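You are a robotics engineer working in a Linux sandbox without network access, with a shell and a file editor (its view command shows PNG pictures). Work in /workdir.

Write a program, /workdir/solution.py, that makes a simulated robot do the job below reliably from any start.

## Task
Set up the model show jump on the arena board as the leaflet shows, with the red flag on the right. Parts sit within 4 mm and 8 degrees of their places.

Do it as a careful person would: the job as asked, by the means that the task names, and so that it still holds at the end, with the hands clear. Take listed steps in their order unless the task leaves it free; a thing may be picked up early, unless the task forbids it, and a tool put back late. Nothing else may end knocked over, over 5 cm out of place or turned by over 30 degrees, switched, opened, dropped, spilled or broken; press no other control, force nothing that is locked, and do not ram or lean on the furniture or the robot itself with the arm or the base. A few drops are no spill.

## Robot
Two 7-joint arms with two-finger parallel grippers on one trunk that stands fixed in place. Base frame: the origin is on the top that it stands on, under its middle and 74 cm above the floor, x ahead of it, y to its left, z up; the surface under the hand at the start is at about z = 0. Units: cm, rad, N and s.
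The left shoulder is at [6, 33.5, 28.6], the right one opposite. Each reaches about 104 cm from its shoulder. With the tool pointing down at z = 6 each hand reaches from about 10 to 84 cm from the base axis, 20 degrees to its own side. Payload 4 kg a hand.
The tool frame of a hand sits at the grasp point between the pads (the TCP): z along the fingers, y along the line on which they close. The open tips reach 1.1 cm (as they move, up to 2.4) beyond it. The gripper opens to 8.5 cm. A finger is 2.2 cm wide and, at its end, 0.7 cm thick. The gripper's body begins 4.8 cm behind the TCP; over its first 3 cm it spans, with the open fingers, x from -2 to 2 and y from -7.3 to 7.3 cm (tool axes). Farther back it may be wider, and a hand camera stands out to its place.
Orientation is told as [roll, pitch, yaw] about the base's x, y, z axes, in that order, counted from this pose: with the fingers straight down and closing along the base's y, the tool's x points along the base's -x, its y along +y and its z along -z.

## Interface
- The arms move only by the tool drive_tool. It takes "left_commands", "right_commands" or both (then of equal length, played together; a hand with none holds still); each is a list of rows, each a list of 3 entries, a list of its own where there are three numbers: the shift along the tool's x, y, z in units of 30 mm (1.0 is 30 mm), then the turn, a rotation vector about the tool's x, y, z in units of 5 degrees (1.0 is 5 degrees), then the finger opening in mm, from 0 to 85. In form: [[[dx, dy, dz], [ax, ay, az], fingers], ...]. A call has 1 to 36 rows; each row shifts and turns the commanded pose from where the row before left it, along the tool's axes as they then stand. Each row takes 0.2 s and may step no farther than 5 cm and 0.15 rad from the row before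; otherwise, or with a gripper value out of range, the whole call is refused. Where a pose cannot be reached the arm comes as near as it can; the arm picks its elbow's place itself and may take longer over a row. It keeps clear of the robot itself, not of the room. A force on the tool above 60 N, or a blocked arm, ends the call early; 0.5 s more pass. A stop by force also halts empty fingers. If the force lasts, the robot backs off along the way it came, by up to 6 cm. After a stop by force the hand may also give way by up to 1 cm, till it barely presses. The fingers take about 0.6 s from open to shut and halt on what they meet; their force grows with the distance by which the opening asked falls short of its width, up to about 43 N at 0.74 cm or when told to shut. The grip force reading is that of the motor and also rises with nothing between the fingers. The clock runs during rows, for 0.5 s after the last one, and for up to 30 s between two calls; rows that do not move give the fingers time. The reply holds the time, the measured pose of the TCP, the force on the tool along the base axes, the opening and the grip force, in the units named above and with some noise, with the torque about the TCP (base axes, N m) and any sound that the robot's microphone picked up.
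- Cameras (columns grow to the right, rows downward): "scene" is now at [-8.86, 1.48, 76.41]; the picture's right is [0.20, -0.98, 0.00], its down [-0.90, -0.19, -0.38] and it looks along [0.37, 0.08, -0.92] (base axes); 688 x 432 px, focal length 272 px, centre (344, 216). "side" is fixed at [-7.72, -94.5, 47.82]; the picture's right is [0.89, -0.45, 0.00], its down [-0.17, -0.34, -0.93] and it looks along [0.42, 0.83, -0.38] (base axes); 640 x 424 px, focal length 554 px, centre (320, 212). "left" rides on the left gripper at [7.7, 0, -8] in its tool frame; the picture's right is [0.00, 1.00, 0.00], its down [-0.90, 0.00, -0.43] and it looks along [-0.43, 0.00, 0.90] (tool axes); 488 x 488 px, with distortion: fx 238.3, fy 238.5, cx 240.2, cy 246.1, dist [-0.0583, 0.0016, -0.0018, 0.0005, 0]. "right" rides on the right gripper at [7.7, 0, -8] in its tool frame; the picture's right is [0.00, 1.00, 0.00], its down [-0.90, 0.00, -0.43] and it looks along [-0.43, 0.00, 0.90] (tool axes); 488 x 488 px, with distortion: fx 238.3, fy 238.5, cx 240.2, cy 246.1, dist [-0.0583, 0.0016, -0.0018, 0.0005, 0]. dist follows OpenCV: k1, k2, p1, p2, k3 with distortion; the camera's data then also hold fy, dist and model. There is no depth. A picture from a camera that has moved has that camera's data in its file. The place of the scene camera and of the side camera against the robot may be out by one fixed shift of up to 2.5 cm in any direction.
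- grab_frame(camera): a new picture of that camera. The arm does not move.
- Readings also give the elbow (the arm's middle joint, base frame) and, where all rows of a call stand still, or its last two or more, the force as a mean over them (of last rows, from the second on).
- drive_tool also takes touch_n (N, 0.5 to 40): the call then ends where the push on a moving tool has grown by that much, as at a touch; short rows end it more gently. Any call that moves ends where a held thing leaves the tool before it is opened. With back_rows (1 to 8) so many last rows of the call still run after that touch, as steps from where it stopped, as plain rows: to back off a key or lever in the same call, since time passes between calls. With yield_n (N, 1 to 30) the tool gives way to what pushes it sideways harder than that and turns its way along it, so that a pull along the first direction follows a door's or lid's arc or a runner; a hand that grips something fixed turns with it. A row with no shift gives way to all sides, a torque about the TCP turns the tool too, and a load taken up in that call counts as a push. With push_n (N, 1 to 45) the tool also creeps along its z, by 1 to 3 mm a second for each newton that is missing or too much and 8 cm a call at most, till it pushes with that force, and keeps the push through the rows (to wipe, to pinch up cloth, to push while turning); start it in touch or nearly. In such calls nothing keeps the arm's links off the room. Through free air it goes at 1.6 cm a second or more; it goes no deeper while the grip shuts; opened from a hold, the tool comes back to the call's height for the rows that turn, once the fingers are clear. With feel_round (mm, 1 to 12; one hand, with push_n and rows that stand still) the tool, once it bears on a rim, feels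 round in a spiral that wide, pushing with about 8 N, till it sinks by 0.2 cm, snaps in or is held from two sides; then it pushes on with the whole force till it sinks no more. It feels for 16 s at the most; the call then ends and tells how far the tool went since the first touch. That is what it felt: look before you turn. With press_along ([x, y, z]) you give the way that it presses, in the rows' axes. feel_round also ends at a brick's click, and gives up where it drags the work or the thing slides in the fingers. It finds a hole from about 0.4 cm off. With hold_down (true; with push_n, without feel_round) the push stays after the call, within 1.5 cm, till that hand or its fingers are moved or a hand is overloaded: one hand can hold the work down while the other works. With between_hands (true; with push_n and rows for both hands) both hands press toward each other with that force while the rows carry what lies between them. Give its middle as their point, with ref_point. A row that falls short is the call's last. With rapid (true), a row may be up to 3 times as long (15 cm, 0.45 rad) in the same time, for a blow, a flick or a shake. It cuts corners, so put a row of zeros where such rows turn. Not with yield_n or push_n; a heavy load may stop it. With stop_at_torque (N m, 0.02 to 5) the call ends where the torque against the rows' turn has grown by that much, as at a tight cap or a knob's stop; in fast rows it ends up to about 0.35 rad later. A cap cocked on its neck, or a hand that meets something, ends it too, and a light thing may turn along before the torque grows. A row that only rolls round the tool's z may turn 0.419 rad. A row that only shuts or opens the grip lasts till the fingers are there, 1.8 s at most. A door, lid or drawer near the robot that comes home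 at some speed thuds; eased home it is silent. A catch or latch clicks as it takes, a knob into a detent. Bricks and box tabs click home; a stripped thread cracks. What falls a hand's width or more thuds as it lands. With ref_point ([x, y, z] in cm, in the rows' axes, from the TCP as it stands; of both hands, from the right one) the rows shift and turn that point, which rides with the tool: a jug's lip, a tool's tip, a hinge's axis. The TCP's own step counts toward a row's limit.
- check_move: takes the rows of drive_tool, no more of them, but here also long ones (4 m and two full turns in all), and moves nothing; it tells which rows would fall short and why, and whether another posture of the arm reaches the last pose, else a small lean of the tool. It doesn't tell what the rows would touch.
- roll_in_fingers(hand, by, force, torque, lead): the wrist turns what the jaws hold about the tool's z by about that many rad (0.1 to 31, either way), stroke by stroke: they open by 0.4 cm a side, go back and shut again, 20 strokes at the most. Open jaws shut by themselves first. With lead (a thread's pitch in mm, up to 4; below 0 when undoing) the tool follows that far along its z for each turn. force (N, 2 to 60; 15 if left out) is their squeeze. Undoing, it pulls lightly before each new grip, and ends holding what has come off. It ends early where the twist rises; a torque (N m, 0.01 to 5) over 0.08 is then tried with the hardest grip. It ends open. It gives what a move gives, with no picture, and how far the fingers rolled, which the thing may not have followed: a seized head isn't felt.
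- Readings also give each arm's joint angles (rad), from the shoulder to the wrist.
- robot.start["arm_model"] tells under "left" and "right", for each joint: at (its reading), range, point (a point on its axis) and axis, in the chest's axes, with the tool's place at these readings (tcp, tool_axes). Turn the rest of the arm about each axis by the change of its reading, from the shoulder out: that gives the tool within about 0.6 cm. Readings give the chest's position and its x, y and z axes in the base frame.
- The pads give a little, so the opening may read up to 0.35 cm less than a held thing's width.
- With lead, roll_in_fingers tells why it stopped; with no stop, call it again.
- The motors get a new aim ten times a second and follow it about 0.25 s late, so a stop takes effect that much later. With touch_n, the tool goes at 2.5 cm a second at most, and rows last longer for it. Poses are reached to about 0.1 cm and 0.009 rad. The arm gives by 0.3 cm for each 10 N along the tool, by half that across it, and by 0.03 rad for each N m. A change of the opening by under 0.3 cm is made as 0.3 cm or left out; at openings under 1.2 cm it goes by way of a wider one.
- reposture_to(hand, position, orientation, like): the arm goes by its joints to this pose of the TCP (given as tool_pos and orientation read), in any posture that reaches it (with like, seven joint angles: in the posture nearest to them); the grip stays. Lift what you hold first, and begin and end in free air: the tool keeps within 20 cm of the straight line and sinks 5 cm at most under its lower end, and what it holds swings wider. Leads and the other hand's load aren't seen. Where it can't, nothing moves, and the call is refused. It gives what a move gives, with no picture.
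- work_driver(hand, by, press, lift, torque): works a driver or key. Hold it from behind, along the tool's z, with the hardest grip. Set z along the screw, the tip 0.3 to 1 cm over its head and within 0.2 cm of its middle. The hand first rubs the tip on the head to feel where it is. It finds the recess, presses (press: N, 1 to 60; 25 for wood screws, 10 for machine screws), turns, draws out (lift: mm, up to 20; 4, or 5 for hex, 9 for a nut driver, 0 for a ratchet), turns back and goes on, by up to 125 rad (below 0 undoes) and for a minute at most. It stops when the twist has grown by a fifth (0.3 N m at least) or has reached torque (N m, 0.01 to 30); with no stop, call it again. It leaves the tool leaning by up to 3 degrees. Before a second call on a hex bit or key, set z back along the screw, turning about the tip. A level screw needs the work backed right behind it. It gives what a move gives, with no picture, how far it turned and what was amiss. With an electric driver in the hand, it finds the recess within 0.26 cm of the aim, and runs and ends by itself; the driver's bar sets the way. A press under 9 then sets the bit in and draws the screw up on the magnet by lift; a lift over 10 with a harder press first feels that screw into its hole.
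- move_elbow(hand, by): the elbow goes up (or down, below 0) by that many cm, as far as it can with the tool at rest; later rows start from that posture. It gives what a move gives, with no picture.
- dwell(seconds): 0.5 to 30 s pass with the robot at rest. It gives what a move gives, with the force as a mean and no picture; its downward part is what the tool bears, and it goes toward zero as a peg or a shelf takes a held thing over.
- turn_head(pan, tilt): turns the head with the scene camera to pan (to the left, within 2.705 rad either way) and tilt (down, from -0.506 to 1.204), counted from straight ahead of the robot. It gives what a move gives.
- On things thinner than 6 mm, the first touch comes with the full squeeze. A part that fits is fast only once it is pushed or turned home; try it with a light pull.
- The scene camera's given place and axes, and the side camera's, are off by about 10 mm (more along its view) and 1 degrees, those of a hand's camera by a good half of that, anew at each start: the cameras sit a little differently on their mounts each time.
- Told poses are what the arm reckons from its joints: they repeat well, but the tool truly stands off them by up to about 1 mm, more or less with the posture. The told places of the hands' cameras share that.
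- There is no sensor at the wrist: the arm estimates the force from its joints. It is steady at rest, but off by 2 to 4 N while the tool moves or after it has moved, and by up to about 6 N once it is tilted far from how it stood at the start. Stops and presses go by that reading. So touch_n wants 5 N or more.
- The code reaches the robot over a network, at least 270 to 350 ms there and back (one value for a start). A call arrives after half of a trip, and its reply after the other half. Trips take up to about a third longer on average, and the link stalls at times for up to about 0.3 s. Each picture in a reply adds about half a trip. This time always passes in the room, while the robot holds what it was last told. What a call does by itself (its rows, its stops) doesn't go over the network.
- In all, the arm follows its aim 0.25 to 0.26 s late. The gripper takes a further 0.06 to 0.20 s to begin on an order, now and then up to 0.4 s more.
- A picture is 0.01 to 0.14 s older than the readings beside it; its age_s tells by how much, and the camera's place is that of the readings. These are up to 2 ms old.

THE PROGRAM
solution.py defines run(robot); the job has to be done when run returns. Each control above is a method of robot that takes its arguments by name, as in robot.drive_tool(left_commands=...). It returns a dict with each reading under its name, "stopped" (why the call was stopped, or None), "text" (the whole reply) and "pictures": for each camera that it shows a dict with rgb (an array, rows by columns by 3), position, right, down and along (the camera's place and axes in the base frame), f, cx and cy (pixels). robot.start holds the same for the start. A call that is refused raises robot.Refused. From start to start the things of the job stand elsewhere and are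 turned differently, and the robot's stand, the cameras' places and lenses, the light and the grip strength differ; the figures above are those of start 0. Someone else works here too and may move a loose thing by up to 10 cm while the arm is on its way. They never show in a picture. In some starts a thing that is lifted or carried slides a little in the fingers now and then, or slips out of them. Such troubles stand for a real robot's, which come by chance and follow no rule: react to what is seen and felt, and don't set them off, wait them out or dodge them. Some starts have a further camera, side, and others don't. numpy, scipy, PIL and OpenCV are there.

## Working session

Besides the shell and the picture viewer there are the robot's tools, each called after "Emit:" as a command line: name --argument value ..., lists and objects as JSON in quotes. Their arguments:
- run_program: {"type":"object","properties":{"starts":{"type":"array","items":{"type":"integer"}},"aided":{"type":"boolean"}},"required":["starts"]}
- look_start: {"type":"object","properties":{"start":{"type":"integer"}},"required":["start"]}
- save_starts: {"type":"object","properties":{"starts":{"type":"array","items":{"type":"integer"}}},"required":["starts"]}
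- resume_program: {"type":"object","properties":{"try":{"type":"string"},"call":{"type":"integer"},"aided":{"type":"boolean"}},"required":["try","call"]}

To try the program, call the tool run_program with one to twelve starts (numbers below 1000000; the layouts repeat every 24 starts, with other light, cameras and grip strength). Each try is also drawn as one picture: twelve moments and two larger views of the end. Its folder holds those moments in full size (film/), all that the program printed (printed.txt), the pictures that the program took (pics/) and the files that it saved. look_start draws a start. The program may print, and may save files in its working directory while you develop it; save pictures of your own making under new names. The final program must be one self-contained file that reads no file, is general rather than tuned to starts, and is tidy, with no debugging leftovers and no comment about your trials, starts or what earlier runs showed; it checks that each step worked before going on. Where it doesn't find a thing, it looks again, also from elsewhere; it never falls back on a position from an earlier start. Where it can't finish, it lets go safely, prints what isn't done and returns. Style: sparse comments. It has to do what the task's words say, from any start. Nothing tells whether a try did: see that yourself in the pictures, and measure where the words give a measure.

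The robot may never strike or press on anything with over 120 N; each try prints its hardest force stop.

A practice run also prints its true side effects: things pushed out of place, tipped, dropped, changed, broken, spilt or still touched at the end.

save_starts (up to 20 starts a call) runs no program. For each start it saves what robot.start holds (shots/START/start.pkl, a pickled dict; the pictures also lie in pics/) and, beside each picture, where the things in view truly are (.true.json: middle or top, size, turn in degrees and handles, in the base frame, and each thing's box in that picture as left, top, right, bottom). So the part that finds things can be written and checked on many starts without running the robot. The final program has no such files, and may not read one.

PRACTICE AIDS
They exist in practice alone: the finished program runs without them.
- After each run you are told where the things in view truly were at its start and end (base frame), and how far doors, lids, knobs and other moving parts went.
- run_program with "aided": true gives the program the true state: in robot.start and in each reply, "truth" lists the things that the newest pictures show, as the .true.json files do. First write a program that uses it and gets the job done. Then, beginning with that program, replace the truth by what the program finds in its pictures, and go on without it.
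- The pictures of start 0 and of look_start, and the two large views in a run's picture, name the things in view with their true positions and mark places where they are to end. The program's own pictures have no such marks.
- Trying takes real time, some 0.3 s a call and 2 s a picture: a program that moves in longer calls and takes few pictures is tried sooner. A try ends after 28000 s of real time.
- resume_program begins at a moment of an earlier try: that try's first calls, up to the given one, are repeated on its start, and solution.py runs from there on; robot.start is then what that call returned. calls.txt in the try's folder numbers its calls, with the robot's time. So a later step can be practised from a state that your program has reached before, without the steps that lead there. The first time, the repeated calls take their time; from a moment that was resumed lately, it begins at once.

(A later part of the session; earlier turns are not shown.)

```bash
cd /workdir && cat src/30_* src/40_*
```

```text
# ---------------------------------------------------------------- pictures and edge fitting

def nudge(x):
    return pose(x[:3], spin(x[3:6]))


class View:
    """A picture with its camera: told is the pose as given, T the pose as calibrated."""

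    def __init__(self, picture, mount=np.eye(4)):
        axes = np.column_stack([picture[key] for key in ('right', 'down', 'along')])
        self.told = pose(picture['position'], Rotation.from_matrix(axes).as_matrix())
        self.T = self.told @ mount
        self.f = np.array([picture['f'], picture.get('fy', picture['f'])], float)
        self.centre = np.array([picture['cx'], picture['cy']], float)
        self.dist = np.array(picture.get('dist', np.zeros(5)), float)
        self.rgb = np.ascontiguousarray(picture['rgb'][..., :3], dtype=np.float32)
        self.size = np.array(self.rgb.shape[1::-1])
        self.tone = cv2.GaussianBlur(self.rgb, (0, 0), 0.6)
        self.robot = None

    @property
    def eye(self):
        return self.T[:3, 3]

    def pixels(self, p):
        """Pixels of points given in the camera's frame."""
        k1, k2, p1, p2, k3 = self.dist
        depth = np.maximum(p[..., 2], 0.1 * np.hypot(p[..., 0], p[..., 1]) + 1e-3)
        x, y = p[..., 0] / depth, p[..., 1] / depth
        r = np.minimum(x * x + y * y, 3.0)
        scale = 1 + r * (k1 + r * (k2 + r * k3))
        return np.stack([x * scale + 2 * p1 * x * y + p2 * (r + 2 * x * x),
                         y * scale + p1 * (r + 2 * y * y) + 2 * p2 * x * y], -1) * self.f + self.centre

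    def project(self, points):
        return self.pixels(place(inv(self.T), points))

    def inside(self, uv, border=2):
        return ((uv > border) & (uv < self.size - 1 - border)).all(-1)

    def rays(self, uv):
        K = np.array([[self.f[0], 0, self.centre[0]], [0, self.f[1], self.centre[1]], [0, 0, 1]])
        xy = cv2.undistortPoints(np.reshape(uv, (-1, 1, 2)).astype(float), K, self.dist)[:, 0]
        return np.column_stack([xy, np.ones(len(xy))]) @ self.T[:3, :3].T

    def on_level(self, uv, z):
        """Where the sight lines of pixels meet the level z."""
        way = self.rays(uv)
        return self.eye + way * (z - self.eye[2]) / np.minimum(way[:, 2:], -1e-3)

    def sample(self, image, uv):
        uv = np.asarray(uv, np.float32)
        grid = uv.reshape(len(uv), -1, 2)
        out = cv2.remap(image, grid[..., 0], grid[..., 1], cv2.INTER_LINEAR, borderMode=cv2.BORDER_REPLICATE)
        return out.reshape(uv.shape[:-1] + image.shape[2:])

    def contrast(self):
        """The tone's slope at each pixel, as the entries xx, xy and yy of a tensor whose trace nears 1 on edges."""
        dx, dy = (cv2.Sobel(self.tone, cv2.CV_32F, *order) / 8 for order in ((1, 0), (0, 1)))
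        J = np.dstack([(a * b).sum(2) for a, b in ((dx, dx), (dx, dy), (dy, dy))])
        return J / (J[..., :1] + J[..., 2:] + 0.3 * (self.tone.mean(2, keepdims=True) + 15))


def outline(x, y, z):
    """The four sides of a level rectangle."""
    c = box(x, y, (z, z)).corners()[0, [0, 2, 6, 4]]
    return np.stack([c, np.roll(c, -1, 0)], 1)


def box_lines(solid):
    pairs = [(i, i + k) for i in range(8) for k in (1, 2, 4) if not i & k]
    return solid.corners()[:, pairs].reshape(-1, 2, 3)


class Shape:
    """What a thing looks like: its solid, points on its creases and paint lines, and round rods."""

    def __init__(self, solid, step, creased=None, lines=(), rods=()):
        self.solid, self.step, self.rods = solid, step, rods
        p, t = self.spread(box_lines(solid if creased is None else creased))
        side = unit(np.cross(t, np.where(np.abs(t[:, 2:]) > 0.9, X, Z)))
        other = np.cross(t, side)
        filled = sum(solid.holds(p + 0.02 * (a * side + b * other)).astype(int)
                     for a in (1, -1) for b in (1, -1))
        p, t = p[filled % 2 == 1], t[filled % 2 == 1]
        if len(lines):
            p, t = (np.vstack(both) for both in zip((p, t), self.spread(np.array(lines, float))))
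        self.points, self.tangents = p, t

    def spread(self, lines):
        p, t = [np.zeros((0, 3))], [np.zeros((0, 3))]
        for a, b in lines:
            length = np.linalg.norm(b - a)
            n = max(1, int(length / self.step))
            p.append(a + np.outer((np.arange(n) + 1) / (n + 1), b - a))
            t.append(np.tile((b - a) / length, (n, 1)))
        return np.vstack(p), np.vstack(t)

    def edges(self, eye):
        """Edge points and their directions that show from an eye in the thing's own frame."""
        lines = []
        for a, b, radius in self.rods:
            a, b = np.array(a, float), np.array(b, float)
            side = radius * unit(np.cross(b - a, eye - a))
            lines += [(a + side, b + side), (a - side, b - side)]
        p, t = self.spread(lines)
        p, t = np.vstack([self.points, p]), np.vstack([self.tangents, t])
        shows = ~self.solid.hides(eye, p)
        return p[shows], t[shows]


class Edges:
    """Points on edges with their directions, on a solid that may hide them."""

    def __init__(self, solid, points, tangents):
        self.solid, self.points, self.tangents = solid, points, tangents

    def edges(self, eye):
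        shows = ~self.solid.hides(eye, self.points)
        return self.points[shows], self.tangents[shows]


def thinned(shares):
    """An even choice of entries, each with its share."""
    return np.arange(len(shares)) * 0.618 % 1 < shares


def shown_edges(view, shape, M, blocks):
    """Edge points of a shape at M in the camera's frame, with their pixels and normals."""
    p, t = shape.edges(inv(M)[:3, 3])
    seen = place(M, p)
    uv = view.pixels(seen)
    along = view.pixels(place(M, p + 0.05 * t)) - uv
    keep = view.inside(uv, 4) & (seen[:, 2] > 2)
    keep &= np.linalg.norm(along, axis=1) * seen[:, 2] > 0.01 * view.f[0]
    if blocks is not None and keep.any():
        keep[keep] = ~blocks.hides(np.zeros(3), seen[keep])
    return p[keep], uv[keep], unit(along[keep])[:, ::-1] * [1, -1]


def edges_across(view, uv, normal, reach):
    """How far along each pixel's normal the picture's edge lies, within about reach pixels, and its strength."""
    if not len(uv):
        return np.zeros(0), np.zeros(0)
    along = normal[:, ::-1] * [1, -1]
    steps = np.arange(-2 * np.ceil(reach) - 4, 2 * np.ceil(reach) + 5) / 2
    line = uv[:, None] + steps[:, None] * normal[:, None]
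    profile = sum(view.sample(view.tone, line + k * along[:, None]) for k in (-1.2, 0, 1.2)) / 3
    slope = np.linalg.norm(profile[:, 2:] - profile[:, :-2], axis=2)
    slope *= 10 / np.sqrt(profile.mean((1, 2)) + 15)[:, None]
    before, here, after, steps = slope[:, :-2], slope[:, 1:-1], slope[:, 2:], steps[2:-2]
    merit = np.sqrt(here) * ((here >= before) & (here > after)) * np.exp(-(steps / reach) ** 2)
    rows, best = np.arange(len(uv)), merit.argmax(1)
    a, b, c = before[rows, best], here[rows, best], after[rows, best]
    off = steps[best] + np.clip(0.25 * (a - c) / np.minimum(a - 2 * b + c, -1e-6), -0.5, 0.5)
    return off, np.where(merit[rows, best] > 0, b, 0)


def match_edges(view, shape, M, blocks, reach):
    """The picture's edge across each of a shape's edge points; weak or crowded ones weigh less."""
    p, uv, normal = shown_edges(view, shape, M, blocks)
    off, strength = edges_across(view, uv, normal, reach)
    weight = np.clip((strength - 4) / 14, 0, 1)
    if reach < 3:
        d = uv[None] - uv[:, None]
        across, along = (np.abs((d * way[:, None]).sum(2)) for way in (normal, normal[:, ::-1] * [1, -1]))
        crowd = (along < 4) & (across > 0.3) & (across < 2.8) & (np.abs(normal @ normal.T) > 0.9)
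        weight = weight * np.where(crowd.any(1) & isinstance(shape, Shape), 0.15, 1)
    return SimpleNamespace(p=p, uv=uv + off[:, None] * normal, normal=normal, weight=weight, off=off, strength=strength)


def sweep(view, shape, T, blocks, pivot, shifts, axis, most):
    """T after the shift and the turn, in a pivot's frame, that lay most of a shape's edges on the picture's."""
    points, _, normal = shown_edges(view, shape, inv(view.T) @ T, blocks.at(inv(view.T)))
    if not len(points):
        return T
    points, contrast = place(inv(pivot) @ T, points), view.contrast()
    products = np.column_stack([normal[:, 0] ** 2, 2 * normal.prod(1), normal[:, 1] ** 2])
    step = 0.12 / max(np.linalg.norm(np.cross(points, axis), axis=1).max(), 3)
    options = []
    for turn in step * np.arange(-int(most / step), int(most / step) + 1):
        uv = view.pixels(place(inv(view.T) @ pivot, shifts[:, None] + points @ spin(axis * turn).T).astype('f'))
        far = np.linalg.norm(shifts, axis=1) + 5 * abs(turn)
        merits = (view.sample(contrast, uv) * products).sum(2).mean(1) - 0.03 * far - 0.04 * np.minimum(far / 0.3, 1)
        options.append((merits.max(), pose(shifts[merits.argmax()], spin(axis * turn))))
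    return pivot @ max(options, key=lambda option: option[0])[1] @ inv(pivot) @ T


def fit_edges(sights, poses, sigma, reaches):
    """Fits parameters x, with spread sigma about 0, so that the shapes' edges meet the pictures'.

    Each sight is (view, shape, blocking solid or None); poses(x) gives each one's pose in its camera.
    """
    sigma = np.asarray(sigma, float)
    sights = [(v, s, None if b is None else b.at(inv(v.T))) for v, s, b in sights]
    x, H = np.zeros(len(sigma)), np.eye(len(sigma))
    for reach in reaches:
        found = [match_edges(v, s, M, b, reach) for (v, s, b), M in zip(sights, poses(x * sigma))]
        weight = np.concatenate([m.weight for m in found])

        def miss(x):
            return np.concatenate([((v.pixels(place(M, m.p)) - m.uv) * m.normal).sum(1)
                                   for (v, _, _), M, m in zip(sights, poses(x * sigma), found)])

        r = miss(x)
        J = np.column_stack([(miss(x + 1e-4 * e) - r) / 1e-4 for e in np.eye(len(x))])
        step = np.zeros(len(x))
        for _ in range(5):
            w = weight / (1 + ((r + J @ step) / (0.3 * reach)) ** 2) ** 2 / max(1, reach / 2)
            H = J.T @ (w[:, None] * J) + np.eye(len(x))
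            step = -np.linalg.solve(H, J.T @ (w * r) + x)
        x += step
    hits = [(np.abs(m.off) < 0.9) * np.clip((m.strength - 4) / 6, 0, 1) for m in found]
    return SimpleNamespace(x=x * sigma, spread=np.sqrt(np.diag(np.linalg.inv(H))) * sigma, found=found,
                           count=[len(h) for h in hits], score=[h.sum() / max(len(h), 8) for h in hits])


# ---------------------------------------------------------------- the things of the job

BOARD_TOP, SOCKET_FLOOR, RECESS_FLOOR, RACK_FLOOR, CRADLE_FLOOR = 1.8, 0.6, 1.3, 0.5, 1.2
SOCKET_X, SOCKET_Y, PLANTER_X, PLANTER_Y = 13.5, {'short': 0.0, 'tall': 6.2}, 5.0, -5.5
SHOULDER, POST_TOP = {'short': 7.5, 'tall': 10.5}, {'short': 12.2, 'tall': 16.2}
POLE_ON_CUP, FLAG_DEPTH = 0.9, 1.4
COLOURS = ('red', 'green', 'blue', 'white', 'black', 'board', 'bench', 'wood', 'other')
QUARTERS = [flat(0, 0, 0, k * np.pi / 2) for k in range(4)]
UPRIGHT, OVERTURNED = [np.eye(3)], [spin(X * np.pi)]
ON_FACE, ON_END = ([spin(axis * s * np.pi / 2) for s in (1, -1)] for axis in (X, Y))


def grip(at, across, width, depth, cost=0.0):
    """Pads on both sides of a point; the tips pass it by depth."""
    return SimpleNamespace(at=np.array(at, float), across=across, width=width, depth=depth, cost=cost)


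class Kind:
    """A sort of thing. Marks are coloured patches to spot it by; alike are the turns that leave it the same."""

    def __init__(self, name, shape, coats, step, marks=(), rests=UPRIGHT, grips=(), alike=QUARTERS[:1],
                 levels=(), bulk=None):
        self.name, self.shape, self.coats, self.marks = name, shape, coats, marks
        self.rests, self.grips, self.alike, self.levels = rests, grips, alike, list(levels)
        self.solid = shape.solid if bulk is None else bulk
        self.corners = self.solid.corners().reshape(-1, 3)
        self.middle = (self.corners.min(0) + self.corners.max(0)) / 2
        self.foot = self.corners[self.corners[:, 2] < self.corners[:, 2].min() + 0.01]
        self.radius = np.linalg.norm(self.corners - self.middle, axis=1).max()
        self.paint(coats[0][1], step)

    def paint(self, body, step):
        """Points on the first coat's surface with their outward areas and colours; later coats cover earlier."""
        points, areas = [], []
        for c, R, h in zip(body.c, body.R, body.h):
            counts = np.ceil(2 * h / step).astype(int)
            for axis, side in itertools.product(range(3), (1, -1)):
                spans = [[side] if k == axis else (2 * np.arange(n) + 1) / n - 1 for k, n in enumerate(counts)]
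                face = np.array(list(itertools.product(*spans))) * h @ R.T + c
                points.append(face)
                areas.append(np.tile(side * R[:, axis] * 4 * h.prod() / h[axis] / len(face), (len(face), 1)))
        points, areas = np.vstack(points), np.vstack(areas)
        bare = ~body.holds(points + 0.02 * unit(areas))
        if len(self.rests) == 1 and not self.grips:
            bare &= unit(areas)[:, 2] > 0.3
        self.points, self.areas = points[bare].astype('f'), areas[bare].astype('f')
        self.colours = self.colour_of(self.points)

    def colour_of(self, points):
        colours = np.full(len(points), COLOURS.index(self.coats[0][0]))
        for colour, solid in self.coats[1:]:
            colours[solid.grown(0.01).holds(points)] = COLOURS.index(colour)
        return colours

    def resting(self, R, level):
        """Its pose when turned by R and lying on a level, with its middle over the origin."""
        return pose(np.append(-(R @ self.middle)[:2], level - (self.corners @ R[2]).min()), R)


def make_board():
    sockets = [(s * SOCKET_X, y, 0) for s in (1, -1) for y in SOCKET_Y.values()]
    lines = [outline(33, 18, BOARD_TOP), outline(18.16, 2.36, BOARD_TOP)]
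    lines += [outline(2.09, 2.09, BOARD_TOP) + at for at in sockets]
    lines += [outline(6.16, 2.36, BOARD_TOP) + (s * PLANTER_X, PLANTER_Y, 0) for s in (1, -1)]
    solid = box(33, 18, (0, BOARD_TOP))
    return Kind('board', Shape(solid, 0.45, box(1, 1, (0.5, 1)), np.vstack(lines)),
                [('bench', box(39, 24, (0, BOARD_TOP))), ('board', solid)], 3.0)


def make_leaflet():
    upright = pose(R=spin(X * rad(60)))
    sheet = box(42.3, (0, 30.3), (-0.3, 0)).at(upright)
    shape = Shape(sheet, 1.0, box(1, 1, 0.1).at(pose(sheet.c[0], sheet.R[0])), place(upright, outline(42.3, (0, 30.3), 0)))
    return Kind('leaflet', shape, [('white', sheet)], 10.0, bulk=sheet + box(42.3, (0, 17), (0, 0.5)))


def make_wall():
    solid = box(18, 2.2, (0, 5))
    grips = [grip((x, 0, 3.4), Y, 2.2, 0.9, 0.12 * abs(x)) for x in (0, 3, -3, 6, -6)]
    grips += [grip((x, 0, 2.5), Z, 5.0, 0.8, 1 + 0.1 * abs(x)) for x in (0, 4, -4, 7, -7)]
    shape = Shape(solid, 0.4, lines=outline(18, 2.2, 4.8))
    return Kind('wall', shape, [('red', solid), ('white', box(19, 3, (4.7, 6)))], 0.75,
                [('white', (0, 0, 5)), ('red', (0, 0, 2.5))], UPRIGHT + ON_FACE[:1] + ON_END[:1] + OVERTURNED,
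                grips, QUARTERS[::2])


def make_planter():
    solid = box(6.04, 2.22, (0, 2.1))
    return Kind('planter', Shape(solid, 0.25), [('green', solid), ('other', box(5.2, 1.4, (1.9, 3)))], 0.6,
                [('green', (0, 0, 1.3))], UPRIGHT + ON_FACE[:1] + ON_END[:1] + OVERTURNED,
                [grip((0, 0, 1.3), X, 6.0, 0.5), grip((0, 0, 1.3), Y, 2.2, 0.5, 0.3)], QUARTERS[::2],
                bulk=solid + box(5.6, 1.8, (2, 3.1)))


def make_standard(size, colour):
    shoulder, top = SHOULDER[size], POST_TOP[size]
    solid = box(2, 2, (0, shoulder - 0.03)) + box(1.4, 1.4, (shoulder - 0.5, top - 0.2))
    panel = np.array([(1, -0.55, 2.35), (1, 0.55, 2.35), (1, 0.55, shoulder - 1.03), (1, -0.55, shoulder - 1.03)])
    lines = np.vstack([place(T, np.stack([panel, np.roll(panel, -1, 0)], 1)) for T in QUARTERS])
    panels = join([box(2.1, 1.1, (2.35, shoulder - 1)).at(T) for T in QUARTERS[:2]])
    shown = box(2, 2, (1.2, shoulder)) + box(1.4, 1.4, (shoulder - 0.5, top - 0.1))
    grips = [grip((0, 0, top - 1.9), axis, 1.4, 1.1) for axis in (X, Y)]
    grips += [grip((0, 0, shoulder - 1.6), axis, 2.0, 0.7, 1.0) for axis in (X, Y)]
    return Kind(size + ' standard', Shape(solid, 0.25, lines=lines), [('white', shown), (colour, panels)], 0.66,
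                [(colour, (0, 0, shoulder / 2 + 0.7))], UPRIGHT + ON_FACE[:1], grips, QUARTERS, [RACK_FLOOR],
                bulk=solid + box(1.2, 1.2, (top - 1, top)))


def make_cup():
    sleeve = [box((0.775, 1.09), 2.18, (0, 1.6)).at(T) for T in QUARTERS]
    cradle = [box((1, 3.2), (s * 0.7, s * 0.93), (0, 1.35)) for s in (1, -1)] + [box((1, 3.2), 1.86, (0, 0.3))]
    bulk = box(2.18, 2.18, (0, 1.6)) + box((1, 3.2), 1.86, (0, 1.35))
    return Kind('cup', Shape(join(sleeve + cradle), 0.2), [('black', bulk)], 0.45, [('black', (1.0, 0, 0.8))],
                UPRIGHT + ON_FACE + ON_END + OVERTURNED,
                [grip((1.055, 0, 0.8), X, 4.29, 0.55), grip((0, 0, 0.8), Y, 2.18, 0.55, 0.2)], bulk=bulk)


def make_pole(colour):
    core = box(24.5, 0.84, 0.84)
    rings = [[(x, 0.6 * np.cos(a), 0.6 * np.sin(a)), (x, 0.6 * np.cos(a + 0.4), 0.6 * np.sin(a + 0.4))]
             for x in np.arange(8) * 3.5 - 12.25 for a in np.arange(0, 6.2, 0.4)]
    stripes = join([box(3.5, 2, 2).at(flat(x, 0)) for x in (-7, 0, 7)])
    round_ = drum(0.56, 24.5).at(pose(R=ON_END[0]))
    shape = Shape(round_, 0.4, box(1, 0.1, 0.1), rings, [((-12.25, 0, 0), (12.25, 0, 0), 0.6)])
    grips = [grip((x, 0, 0), Y, 1.2, 0.75, 0.3 * abs(x)) for x in (0, 2.5, -2.5, 5, -5)]
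    return Kind(colour + ' pole', shape, [(colour, core), ('white', stripes)], 0.7,
                [(colour, (3.5, 0, 0)), (colour, (10.5, 0, 0))], UPRIGHT, grips, QUARTERS[::2], [CRADLE_FLOOR],
                bulk=box(24.5, 1.2, 1.2))


def make_flag(colour):
    cap = box(2.08, 2.08, (0, 1.69))
    hems = np.array([[(0.2, 0, 5.98), (3.0, 0, 4.88)], [(0.2, 0, 3.85), (3.0, 0, 4.88)]])
    cloth = [box((0, x), 0.18, (3.78 + 0.37 * x, 6.06 - 0.39 * x)) for x in (0.6, 1.2, 1.8, 2.4)]
    cloth += [beam(*(hem - inward * Z), 0.26, 0.19) for hem, inward in zip(hems, (0.14, -0.14))]
    solid = join([cap, box(0.28, 0.28, (1, 6))] + cloth)
    shape = Shape(solid, 0.2, cap, np.vstack([hems + 0.1 * Y, hems - 0.1 * Y]), [((0, 0, 1.7), (0, 0, 3.8), 0.19)])
    bulk = join([cap, box(0.4, 0.4, (1, 6)), box((0, 1.5), 0.2, (3.7, 6)), box((1.5, 3), 0.2, (4.3, 5.5))])
    return Kind(colour + ' flag', shape, [(colour, solid)], 0.55, [(colour, (0.2, 0, 1.8))], UPRIGHT + ON_FACE + ON_END[1:],
                [grip((0, 0, 0.9), Y, 2.09, 0.6), grip((0, 0, 0.9), X, 2.09, 0.6, 0.5)], bulk=bulk)


BOARD, LEAFLET = make_board(), make_leaflet()
WALL, PLANTER, CUP = make_wall(), make_planter(), make_cup()
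STANDARD = {'short': make_standard('short', 'red'), 'tall': make_standard('tall', 'blue')}
POLE = {'short': make_pole('red'), 'tall': make_pole('blue')}
FLAG = {1: make_flag('red'), -1: make_flag('white')}
KIT = {WALL: 1, PLANTER: 2, STANDARD['short']: 2, STANDARD['tall']: 2, CUP: 4,
       POLE['short']: 1, POLE['tall']: 1, FLAG[1]: 1, FLAG[-1]: 1}
```

```bash
cd /workdir && cat src/50_* src/60_*
```

```text
# ---------------------------------------------------------------- spotting things by colour and shape

def ramp(x, low, high):
    return np.clip((x - low) / (high - low), 0, 1)


def colour_maps(view, board=None):
    """How well each pixel fits each of COLOURS, judged against the bench's wood."""
    log = np.log(cv2.GaussianBlur(view.rgb, (0, 0), 0.6) + 4)
    u, v, light = log[..., 0] - log[..., 1], log[..., 2] - log[..., 1], log[..., 1]
    wood = (u > 0.08) & (u < 0.42) & (v < -0.2) & (light > 4)
    if not wood.any():
        return np.zeros(wood.shape + (len(COLOURS),), np.float32)
    bench = wood if board is None else wood & ~silhouette(view, board)
    bench = bench if bench.sum() > 2000 else wood
    u, v = u - np.median(u[bench]), v - np.median(v[bench])
    near = [cv2.blur(cv2.blur(a.astype(np.float32), (61, 61)), (61, 61)) for a in (light * wood, wood)]
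    light = light - (near[0] + 0.02 * np.median(light[wood])) / (near[1] + 0.02)
    grey = v - u
    red = ramp(u + 0.3 * v, 0.09, 0.19) * ramp(u, -0.02, 0.08)
    green = ramp(-u - v, 0.06, 0.2) * ramp(-u, 0.08, 0.18) * ramp(-light, 0, 0.2)
    blue = ramp(grey - 0.3 * light, 0.58, 0.76) * ramp(v, 0.3, 0.45)
    pale = ramp(grey + 0.25 * np.maximum(light, 0), 0.22, 0.36)
    white = pale * ramp(light, -0.5, -0.2)
    black = ramp(0.4 * ramp(grey, 0.1, 0.4) - light, 0.5, 0.8) * (1 - red) * (1 - green) * (1 - ramp(grey, 0.6, 0.8))
    wood = (1 - red) * (1 - green) * (1 - pale) * (1 - black)
    board = ramp(-cv2.GaussianBlur(u + 0.25 * v, (0, 0), 1.2), 0.015, 0.04)
    return np.dstack([red, green, blue, white, black, wood * board, wood * (1 - board), wood, 1 - wood]).astype('f')


def silhouette(view, solid):
    mask = np.zeros(view.size[::-1], np.uint8)
    lines = place(inv(view.T), box_lines(solid)).reshape(-1, 12, 2, 3)
    t = np.linspace(0, 1, 12)[:, None, None, None]
    points = (lines[:, :, 0] * (1 - t) + lines[:, :, 1] * t).transpose(1, 0, 2, 3).reshape(len(lines), -1, 3)
    for p, uv in zip(points, view.pixels(points)):
        if (p[:, 2] > 0.5).sum() > 2:
            cv2.fillConvexPoly(mask, cv2.convexHull(np.rint(uv[p[:, 2] > 0.5]).astype(np.int32)), 1)
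    return mask > 0


def agreement(view, kind, poses, colour=None):
    """For each pose, the pixels that the thing would fill, those in clear view and those of the right colour."""
    chosen = slice(None) if colour is None else kind.colours == colour
    M = (inv(view.T) @ np.reshape(poses, (-1, 4, 4))).astype('f')
    turn = M[:, :3, :3].transpose(0, 2, 1)
    p = kind.points[chosen] @ turn + M[:, None, :3, 3]
    facing = -(kind.areas[chosen] @ turn * p).sum(2)
    grazing = 0.15 * np.linalg.norm(kind.areas[chosen], axis=1) * p[..., 2]
    area = facing * (facing > grazing) * view.f[0] ** 2 / np.maximum(p[..., 2], 3) ** 3
    uv = view.pixels(p)
    u, v = np.rint(np.clip(uv, 0, view.size - 1)).astype(int).transpose(2, 0, 1)
    clear = area * (view.inside(uv) & view.clear[v, u] & (p[..., 2] > 3))
    return area.sum(1), clear.sum(1), (clear * view.colours[v, u, kind.colours[chosen]]).sum(1)


def merit(view, kind, poses):
    batches = [agreement(view, kind, poses[i:i + 1500]) for i in range(0, len(poses), 1500)]
    whole, clear, right = np.concatenate(batches, 1)
    return right - 0.45 * clear


def turned(poses, centres, moves):
    """Each pose after each level move (dx, dy, turn about its centre)."""
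    R = turns(Z, moves[:, 2])
    T = np.tile(np.eye(4), (len(poses), len(moves), 1, 1))
    T[..., :3, :3] = R @ poses[:, None, :3, :3]
    T[..., :3, 3] = np.einsum('mij,nj->nmi', R, poses[:, :3, 3] - centres) + centres[:, None] + moves * [1, 1, 0]
    return T


def climb(view, kind, poses, keep, steps):
    """Slides and turns the best few unlike poses until their colours fit best."""
    starts, best = [], poses[np.argsort(-merit(view, kind, poses))[:300]]
    for T in best:
        if len(starts) < keep and all(unlike(kind, T, other, 1.5 * steps[0]) for other in starts):
            starts.append(T)
    poses = np.array(starts)
    moves = np.array(list(itertools.product((0, -1, 1), repeat=3))) * [1, 1, 1.3 / max(kind.radius, 4)]
    for step in steps:
        tried = turned(poses, poses[:, :3, :3] @ kind.middle + poses[:, :3, 3], moves * step)
        merits = merit(view, kind, tried.reshape(-1, 4, 4)).reshape(len(poses), -1)
        poses = tried[np.arange(len(poses)), merits.argmax(1)]
    return poses, merits.max(1)


def unlike(kind, A, B, by):
    """Whether two poses put some corner of the thing farther apart than by."""
    corners = place(A, kind.corners)
    return all(np.abs(corners - place(B @ S, kind.corners)).max() > by for S in kind.alike)


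def settle(view, kind, T, blocks, slack=1.0, lean=0.004, rise=0.1):
    """Fits a thing that rests near T to the picture's edges; gives its pose and how well it fits."""
    middle = place(T, kind.middle)
    scale = view.f[0] / np.linalg.norm(middle - view.eye)

    def moved(x):
        return pose(middle) @ nudge(x) @ pose(-middle) @ T

    sigma = [slack, slack, rise + 10 * lean, lean, lean, 1.5 * slack / max(kind.radius, 4)]
    reaches = np.maximum(np.array([0.7, 0.45, 0.3, 0.15, 0, 0]) * min(slack * scale, 14), [2.5, 2.5, 2, 2, 1.5, 1.5])
    fit = fit_edges([(view, kind.shape, blocks)], lambda x: [inv(view.T) @ moved(x)], sigma, reaches)
    return moved(fit.x), fit.score[0]


def misfits(view, kind, poses, clear):
    """How badly each pose explains the picture, if faces that look the same way have one shade; weighted by size."""
    uv = view.project(np.vstack([place(T, kind.corners) for T in poses]))
    low, high = np.clip(uv.min(0) - 4, 0, view.size - 9), np.clip(uv.max(0) + 4, 8, view.size - 1)
    step = max(np.sqrt((high - low).prod()) / (56 if kind.radius < 4 else 90), 0.4)
    grid = np.stack(np.meshgrid(*(np.arange(a, b, step) for a, b in zip(low, high))), -1)
    ways, faces = view.rays(grid), []
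    for T in poses:
        hit, points, normals = kind.shape.solid.cast(place(inv(T), view.eye), ways @ T[:3, :3])
        faces.append((hit * (1 + np.abs(normals).argmax(1) + 3 * kind.colour_of(points))).reshape(grid.shape[:2]))
    used = cv2.dilate(np.any(faces, 0).astype(np.uint8), np.ones((2 * int(2.5 / step) + 1,) * 2)) > 0
    used &= view.sample(clear.astype('f'), grid) > 0.99
    if used.sum() < 40:
        return np.zeros(len(poses))
    shades, errors = np.log(view.sample(view.tone, grid)[used] + 10), []
    for face in faces:
        A = np.column_stack([cv2.GaussianBlur((face == i).astype('f'), (0, 0), 0.9 / step)[used] for i in np.union1d(face, [0])])
        A = np.column_stack([A, A[:, :1] * (grid[used] - low) / (high - low)])
        rest = shades - A @ np.linalg.lstsq(A, shades, rcond=1e-3)[0]
        errors.append(np.sqrt((rest ** 2).sum(1) + 0.001).mean())
    return np.log(errors) * min(np.sqrt(used.sum() / 900) * step, 1.5)


def differs(A, B):
    return angle(A, B) > 0.8 or apart(A, B) > 3.5


def best_fit(view, kind, poses, blocks, slack, fallen, known=None):
    """The best of some rough poses and their rivals once settled, its edges' fit, and its lead over the rivals.

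    The lead that a known thing has from earlier pictures counts for the poses that agree with it.
    """
    def costs():
        earlier = [known.lead * differs(T, known.T) if known else 0 for T, _ in fits]
        return misfits(view, kind, [T for T, _ in fits], view.clear) + earlier

    lean = 0.03 if fallen else 0.004
    fits = [settle(view, kind, T, blocks, slack, lean) for T in poses]
    fits += [settle(view, kind, T, blocks, 0.3, lean) for T in rivals(kind, fits[costs().argmin()][0], fallen)]
    cost = costs()
    T, edges = fits[cost.argmin()]
    others = [c for c, (F, _) in zip(cost, fits) if all(differs(F, T @ S) for S in kind.alike)]
    return T, edges, min(min(others, default=np.inf) - cost.min(), 1.0)


def looks_right(view, kind, T, shown, edges=0.0):
    """Whether that share of the thing is in clear view with its colours in place; well-fitting edges excuse shade."""
    (whole,), (clear,), (right,) = agreement(view, kind, T)
    needed = np.interp(edges, (0.55, 0.8), (0.66, 0.28))
    if clear < max(shown * whole, 25) or right < needed * clear:
        return False
    parts = [agreement(view, kind, T, colour) for colour in set(kind.colours)]
    return all(good[0] > min(needed, 0.4) * seen[0] - 3 - 0.01 * clear for _, seen, good in parts)


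def level_poses(xs, ys, yaws):
    moves = np.array(list(itertools.product(xs, ys, yaws)), float)
    return turned(np.eye(4)[None], np.zeros((1, 3)), moves)[0]


def bench_grid(step, reach=90):
    span = np.arange(-reach, reach + 1, step)
    grid = np.array(list(itertools.product(span, span, [0.0])))
    return grid[(np.linalg.norm(grid, axis=1) < reach) & (grid[:, 0] > -30)]


def colour_at(view, points, colour):
    """A colour's fit at points; 0 where they are out of clear view."""
    p = place(inv(view.T), points)
    uv = view.pixels(p)
    u, v = np.moveaxis(np.rint(np.clip(uv, 0, view.size - 1)).astype(int), -1, 0)
    clear = view.inside(uv) & view.clear[v, u] & (p[..., 2] > 3)
    return clear if colour is None else clear * view.colours[v, u, COLOURS.index(colour)]


def find_board(view, blocks, rise=0.1, near=None):
    """The board, anywhere or near a pose; rise is the doubt about the camera's height."""
    grid = bench_grid(2.5, 70)
    grid = grid[colour_at(view, grid + BOARD_TOP * Z, 'board') > 0.3]
    if near is not None:
        grid = grid[np.linalg.norm(grid - near[:3, 3], axis=1) < 13]
    poses = [] if near is None else [near]
    if len(grid):
        tried = np.concatenate([pose(p) @ level_poses([0], [0], rad(np.arange(0, 180, 10))) for p in grid])
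        tried, merits = climb(view, BOARD, tried, 3, (1.5, 1.5, 0.8, 0.5))
        poses += list(tried[merits > 0.7 * merits.max()])
    fits = [settle(view, BOARD, T @ S, blocks, 1.5, 0.004 + 0.008 * rise, rise) for T in poses for S in QUARTERS[::2]]
    T, score = max(fits, key=lambda fit: fit[1], default=(None, 0))
    return T if score > 0.5 else None


def fit_mount(views, boards, known=None):
    """How a camera sits off its told pose, and the board's pose, from the board as each view shows it."""
    start = flat(*boards[-1][:2, 3], 0, heading(boards[-1])) if known is None else known
    sigma = np.array([1.0] * 3 + [0.015] * 3 + ([2, 2, 0.03, 0.05] if known is None else [1e-3] * 4))
    corners = BOARD.corners[1::2]

    def poses(x):
        return [inv(view.told @ nudge(x)) @ start @ flat(*x[6:]) for view in views]

    def miss(x):
        off = [place(M, corners) - place(inv(view.T) @ T, corners) for M, view, T in zip(poses(x), views, boards)]
        return np.append(np.ravel(off) / 0.1, x / sigma)

    x = least_squares(miss, np.zeros(10), loss='soft_l1', x_scale=sigma).x
    sights = [(view, BOARD.shape, view.robot) for view in views]
    fit = fit_edges(sights, lambda more: poses(x + more), sigma, [4, 3, 2, 2, 1.5])
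    x = x + fit.x
    for view in views:
        view.T = view.told @ nudge(x)
    board = start @ flat(*x[6:])
    return nudge(x), flat(*board[:2, 3], 0, heading(board))


def best_border(view, poses, outer, inner):
    """The pose with the most pairs of points that have bench wood at the outer and none at the inner."""
    counts = []
    for batch in np.array_split(poses, len(poses) // 3000 + 1):
        a, b = (points @ batch[:, :3, :3].transpose(0, 2, 1) + batch[:, None, :3, 3] for points in (outer, inner))
        counts.append((colour_at(view, a, 'wood') * colour_at(view, b, 'other') - colour_at(view, b, 'wood')).sum(1))
    counts = np.concatenate(counts)
    return poses[counts.argmax()], counts.max()


def find_house(view):
    """The house wall runs along the bench's far edge."""
    poses = level_poses([0], np.arange(30, 110, 1.0), [0])
    poses = np.concatenate([flat(0, 0, 0, rad(turn)) @ poses for turn in range(-170, -9)])
    line = np.outer(np.arange(-110, 111, 2.5), X)
    T, count = best_border(view, poses, line - 1.5 * Y, line + 1.5 * Y)
    return T if count > 6 else None


def find_leaflet(view, house, blocks):
    poses = house @ level_poses(np.arange(-80, 80, 1.5), np.arange(-42, -13, 1.5), rad(np.arange(-30, 31, 3)))
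    up = LEAFLET.solid.R[0, :, 1]
    foot = np.outer(np.arange(-20, 21, 2.5), X)
    sides = [(s * 21.15 * X + t * up, s * 1.5 * X) for s in (1, -1) for t in np.arange(1, 14, 1.5)]
    outer = np.vstack([foot - 2 * Y] + [p + out for p, out in sides])
    inner = np.vstack([foot + 1.2 * up] + [p - out for p, out in sides])
    T, count = best_border(view, poses, outer, inner)
    return settle(view, LEAFLET, settle(view, LEAFLET, T, blocks, 2.5)[0], blocks, 1.0)[0] if count > 8 else None


def spot_parts(view, kinds, levels, allowed, blocks, fallen=()):
    """Parts that account for coloured patches in clear view, as (kind, pose, lead), the largest first."""
    found = []
    for colour in sorted({colour for kind in kinds for colour, _ in kind.marks}):
        mask = (view.colours[..., COLOURS.index(colour)] > 0.5) & view.clear
        _, _, stats, centres = cv2.connectedComponentsWithStats(mask.astype(np.uint8))
        for area, centre in zip(stats[1:, cv2.CC_STAT_AREA], centres[1:]):
            ground = view.on_level(centre, 2.0)[0]
            size = area * (np.linalg.norm(ground - view.eye) / view.f[0]) ** 2
            if area < 4 or not 0.25 < size < 400 or not allowed(ground):
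                continue
            for kind in kinds:
                poses = patch_poses(view, kind, colour, centre, levels(ground), kind in fallen)
                if not len(poses):
                    continue
                whole = agreement(view, kind, poses, COLOURS.index(colour))[0]
                poses = poses[(area < 1.8 * whole + 10) & (area > 0.03 * whole)]
                if len(poses):
                    keep = 10 if kind in fallen else 4
                    poses, merits = climb(view, kind, poses, keep, (1.4, 1.4, 0.7, 0.7, 0.35))
                    if looks_right(view, kind, poses[merits.argmax()], 0.4, 0.7):
                        found.append((merits.max(), kind, poses[merits > 0.7 * merits.max()]))
    parts = []
    for _, kind, poses in sorted(found, key=lambda f: -f[0]):
        shown = 0.8 if kind.radius < 4 else 0.45
        poses = [T for T in poses if looks_right(view, kind, T, shown, 0.7)]
        if poses:
            T, edges, lead = best_fit(view, kind, poses, blocks, 0.7, kind in fallen)
            distinct = kind.radius > 4 or alone(view, kind, T) or (edges > 0.72 and agreement(view, kind, T)[1][0] > 300)
            if edges > 0.4 and distinct and looks_right(view, kind, T, shown, edges):
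                parts.append((kind, T, lead))
                view.clear &= ~silhouette(view, kind.solid.at(T).grown(0.25))
    return parts


def alone(view, kind, T):
    """Whether bare wood lies round a small thing, so that it is no piece of a larger one."""
    solid = kind.solid.at(T)
    ring = silhouette(view, solid.grown(1.3)) & ~silhouette(view, solid.grown(0.5))
    clear = ring & view.clear
    return clear.sum() > 0.6 * ring.sum() and view.colours[clear, COLOURS.index('other')].mean() < 0.16


def rivals(kind, T, fallen):
    """Poses that fill nearly the same outline."""
    if kind in POLE.values():
        return [T @ pose(x * X) for x in (-7, 7)]
    if kind in STANDARD.values() and T[2, 2] > 0.9:
        return [T @ flat(0, 0, 0, turn) for turn in rad([30, -30])]
    long = np.ptp(kind.corners, axis=0).argmax()
    pivot = pose(kind.middle * np.eye(3)[long])
    pivot[2, 3] = kind.middle[2]
    poses = [T]
    for R in Rotation.create_group('O').as_matrix():
        F = T @ pivot @ pose(R=R) @ inv(pivot)
        rests = any(rest[2] @ F[2, :3] > 0.9 for rest in (kind.rests if fallen else UPRIGHT))
        if abs(R[long, long]) > 0.9 and rests and all(angle(F, other @ S) > 0.1 for other in poses for S in kind.alike):
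            poses.append(shifted(F, (place(T, kind.corners)[:, 2].min() - place(F, kind.corners)[:, 2].min()) * Z))
    return poses[1:]


def patch_poses(view, kind, colour, pixel, levels, fallen):
    """Poses that would put one of a kind's marks at a pixel."""
    poses = [np.zeros((0, 4, 4))]
    yaws = np.arange(0, 2 * np.pi, min(0.39, 1.4 / kind.radius))
    for mark in (np.array(at, float) for c, at in kind.marks if c == colour):
        for R, level in itertools.product(kind.rests if fallen else UPRIGHT,
                                          levels + kind.levels if fallen else kind.levels or levels):
            T = kind.resting(R, level)
            at = place(T, mark)
            T = shifted(T, view.on_level(pixel, at[2])[0] - at)
            poses.append(turned(T[None], place(T, mark)[None], np.outer(yaws, Z))[0])
    return np.concatenate(poses)


# ---------------------------------------------------------------- moving an arm

SWINGS = np.array([0, 0.4, -0.4, 0.8, -0.8])
OVER_LOW_PARTS, OVER_ALL_PARTS = 8.0, 19.0


def line(A, B, step):
    count = int(max(1, np.ceil(apart(A, B) / step), np.ceil(angle(A, B) / 0.12)))
    return [between(A, B, (i + 1) / count) for i in range(count)]


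def lowest(solid):
    return solid.corners()[..., 2].min()


def swept(solid, poses):
    return join([solid.at(T) for T in poses])


class Space:
    """What an arm keeps clear of: the things on the bench, fixtures with their margins, and on its way a floor."""

    def __init__(self, kin, things, fixtures, floor):
        self.kin, self.things, self.fixtures, self.floor = kin, things, fixtures, floor
        self.column = fixtures + kin.base.grown(0.8)

    def arm_gap(self, q):
        """The least room that the links have at rows of joint angles, beyond what they should."""
        ends, t = self.kin.bones(q), np.linspace(0, 1, 10)[:, None]
        points = ends[:, :-1, None] * (1 - t) + ends[:, 1:, None] * t
        radii = np.broadcast_to(LINK_RADII[:, None], points.shape[:-1]).ravel()
        tools = self.kin.chain(q)[0]
        upper_arm = (points[:, 0] - tools[:, None, :3, 3]) @ tools[:, :3, :3]
        points = points.reshape(-1, 3)
        return min((self.fixtures.distance(points) - radii).min(), (self.things.distance(points) - radii).min() - 2,
                   (points[:, 2] - radii).min() - 3, HAND_BODY.distance(upper_arm.reshape(-1, 3)).min() - LINK_RADII[0] - 1)

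    def arm_fits(self, q, room, slack=0.0):
        return self.kin.room(q).min() >= room and self.arm_gap(q) >= slack

    def postures(self, poses):
        """Joint angles that reach all the poses, for each swing of the elbow that does; the best first."""
        q, room = self.kin.solve(np.tile(poses, (len(SWINGS), 1, 1)), np.repeat(SWINGS, len(poses)))
        q, room = q.reshape(len(SWINGS), -1, 7), room.reshape(len(SWINGS), -1).min(1)
        costs = 0.5 * np.abs(SWINGS) + 4 * np.maximum(0.4 - room, 0)
        for i in np.argsort(costs):
            if room[i] > 0.12 and np.ptp(q[i], axis=0).max() < 1.6 and self.arm_fits(q[i], 0.12):
                yield q[i], costs[i]

    def joint_line(self, stops, step):
        rows = []
        for a, b in zip(stops, stops[1:]):
            tools = self.kin.chain(np.linspace(a, b, 9))[0]
            count = max(max(apart(A, B) / step, angle(A, B) / 0.125) for A, B in zip(tools, tools[1:]))
            rows.append(np.linspace(a, b, 2 + int(max(8 * count, np.abs(b - a).max() / 0.14)))[1:])
        return np.vstack(rows)

    def route(self, q, start, q_goal, goal, solid, step):
        """A way up, across and down: the poses of each leg, and the joint angles across."""
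        rng = np.random.default_rng(0)
        slack = min(0, solid.at(start).gap(self.column, 0), self.arm_gap(q[None])) - 0.1

        def rise(q, T, height, margin):
            lift = height - lowest(solid.at(T))
            if lift < 0.3:
                return [], q, T
            poses = line(T, shifted(T, lift * Z), step)
            rows, hands = self.kin.follow(q, poses), swept(solid, poses)
            if hands.gap(self.column, 0) >= slack and hands.gap(self.things, 1) >= margin and self.arm_fits(rows, 0.03, slack):
                return poses, rows[-1], poses[-1]

        levels = [(rise(q, start, h, -np.inf), rise(q_goal, goal, h, 0.5)) for h in np.arange(self.floor + 1, 36, 3)]
        ups, downs = ([end for end in ends if end] for ends in zip(*levels))
        levels = [level for level in levels if all(level)]
        for attempt in range(400 if ups and downs else 0):
            if attempt < len(levels):
                (up, a, _), (down, b, _) = levels[attempt]
                stops = [a, b]
            else:
                (up, a, _), (down, b, _) = ups[rng.integers(len(ups))], downs[rng.integers(len(downs))]
                spread = np.array([1, 0.7, 0.7, 1, 1, 1, 2]) * (0.15 + attempt / 600)
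                shares = np.sort(rng.uniform(0.1, 0.9, 1 + attempt % 2))
                stops = [a] + [a + t * (b - a) + rng.normal(0, spread) for t in shares] + [b]
            rows = self.joint_line(stops, step)
            across = self.kin.chain(rows)[0]
            if across[:, 2, 2].max() > max(-0.7, start[2, 2], goal[2, 2]) + 0.1:
                continue
            hands = swept(solid, across)
            if (lowest(hands) > self.floor and hands.gap(self.things, 2) >= 2
                    and hands.gap(self.column, 0) >= slack and self.arm_fits(rows, 0.03, slack)):
                across[-1] = down[-1] if down else goal
                return up, list(across), (down[-2::-1] + [goal]) if down else [], rows
        return None


class Arm:
    """One arm: what it was last told, what it reads and what it holds."""

    def __init__(self, robot, name):
        start = robot.start
        self.robot, self.name = robot, name
        self.kin = Kinematics(start['arm_model'][name], pose(start['chest position'], np.array(start['chest axes']).T))
        self.read(start)
        self.aim, self.opening, self.mount = self.tool, min(self.width, 8.5), np.eye(4)
        self.load = self.hold = self.rest = None

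    def read(self, reply):
        R = Rotation.from_euler('xyz', reply[self.name + '_orientation']).as_matrix() @ DOWN
        self.tool = pose(reply[self.name + '_tool_pos'], R)
        self.q = np.array(reply[self.name + '_joint angles'])
        self.width = reply[self.name + '_grip_width']
        self.force = np.array(reply[self.name + '_contact_force'])

    def body(self):
        return join([self.kin.base, self.kin.links(self.q), hand_solid(self.width).at(self.tool)])

    def carried(self):
        hand = hand_solid(self.width)
        return hand + self.load.kind.solid.at(self.hold) if self.load else hand

    def call(self, control, **arguments):
        try:
            reply = getattr(self.robot, control)(**arguments)
        except self.robot.Refused as refusal:
            raise Trouble(f'{control} was refused: {refusal}')
        self.read(reply)
        if reply['stopped']:
            self.aim = pose(self.tool[:3, 3], self.aim[:3, :3])
        if apart(self.aim, self.tool) > 0.25 or angle(self.aim, self.tool) > rad(0.8):
            self.aim = self.tool
        if self.load and self.width < self.opening + 0.25:
            raise Trouble(f'the {self.load.kind.name} slipped out of the fingers')
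        return reply['stopped']

    def drive(self, poses, **options):
        """Runs rows through the poses; tells whether a touch ended them."""
        for i in range(0, len(poses), 36):
            batch = poses[i:i + 36]
            steps = [inv(A) @ B for A, B in zip([self.aim] + batch, batch)]
            rows = [[(S[:3, 3] / 3).tolist(), (rotvec(S[:3, :3]) / rad(5)).tolist(), float(10 * self.opening)] for S in steps]
            self.aim = batch[-1]
            stopped = self.call('drive_tool', **{self.name + '_commands': rows}, **options)
            if stopped and options:
                return True
            if stopped:
                raise Trouble(f'the {self.name} arm {stopped}')
            if not options and (apart(self.tool, batch[-1]) > 1 or angle(self.tool, batch[-1]) > rad(4)):
                raise Trouble(f'the {self.name} arm fell short')
        return False

    def move(self, T, step=3.0, **options):
        return self.drive(line(self.aim, T, step), **options)

    def move_exactly(self, T, seat):
        """Moves by what the readings say is missing, till the seat's points (tool frame) stand within 0.4 mm."""
        for attempt in range(7):
            off = place(self.tool, seat) - place(T, seat)
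            if np.abs(off[:, :2]).max() < 0.04 + 0.01 * attempt and np.abs(off[:, 2]).max() < 0.25:
                return
            self.move(self.aim @ between(np.eye(4), inv(self.tool) @ T, 0.7 if attempt else 1.0), 1.0)

    def set_fingers(self, opening):
        self.opening = float(np.clip(opening, 0, 8.5))
        self.drive([self.aim] * 3)

    def reposture(self, T, like):
        self.aim = T
        turn = Rotation.from_matrix(T[:3, :3] @ DOWN).as_euler('xyz')
        stopped = self.call('reposture_to', hand=self.name, position=T[:3, 3].tolist(), orientation=turn.tolist(),
                            like=like.tolist())
        if stopped:
            raise Trouble(f'the {self.name} arm {stopped}')

    def travel(self, goal, space, onward=()):
        """Goes to a pose by a clear way, arriving in a posture that can go on to the onward poses."""
        solid, step = self.carried(), 3.2 if self.load else 4.5
        for q, _ in itertools.islice(space.postures(np.array([goal, *onward])), 2):
            way = space.route(self.q, self.aim, q[0], goal, solid, step)
            if way:
                break
        else:
            raise Trouble(f'no clear way for the {self.name} arm')
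        up, across, down, rows = way
        poses = up + up[-1:] + across + (across[-1:] if down else []) + down
        ahead = [T for A, B in zip([goal, *onward], onward) for T in line(A, B, 3)]
        tracked = self.kin.follow(self.q, poses + ahead)
        slack = min(0, space.arm_gap(self.q[None])) - 0.1
        room = min(0.1, self.kin.room(self.q[None])[0] - 0.03)
        if abs(tracked[-1, 2]) < 1.1 and space.arm_fits(tracked, room, slack):
            self.drive(poses)
            return
        self.drive(up)
        for i in list(range(5, len(rows) - 2, 6)) + [len(rows) - 1]:
            self.reposture(across[i], rows[i])
        self.drive(down)
```

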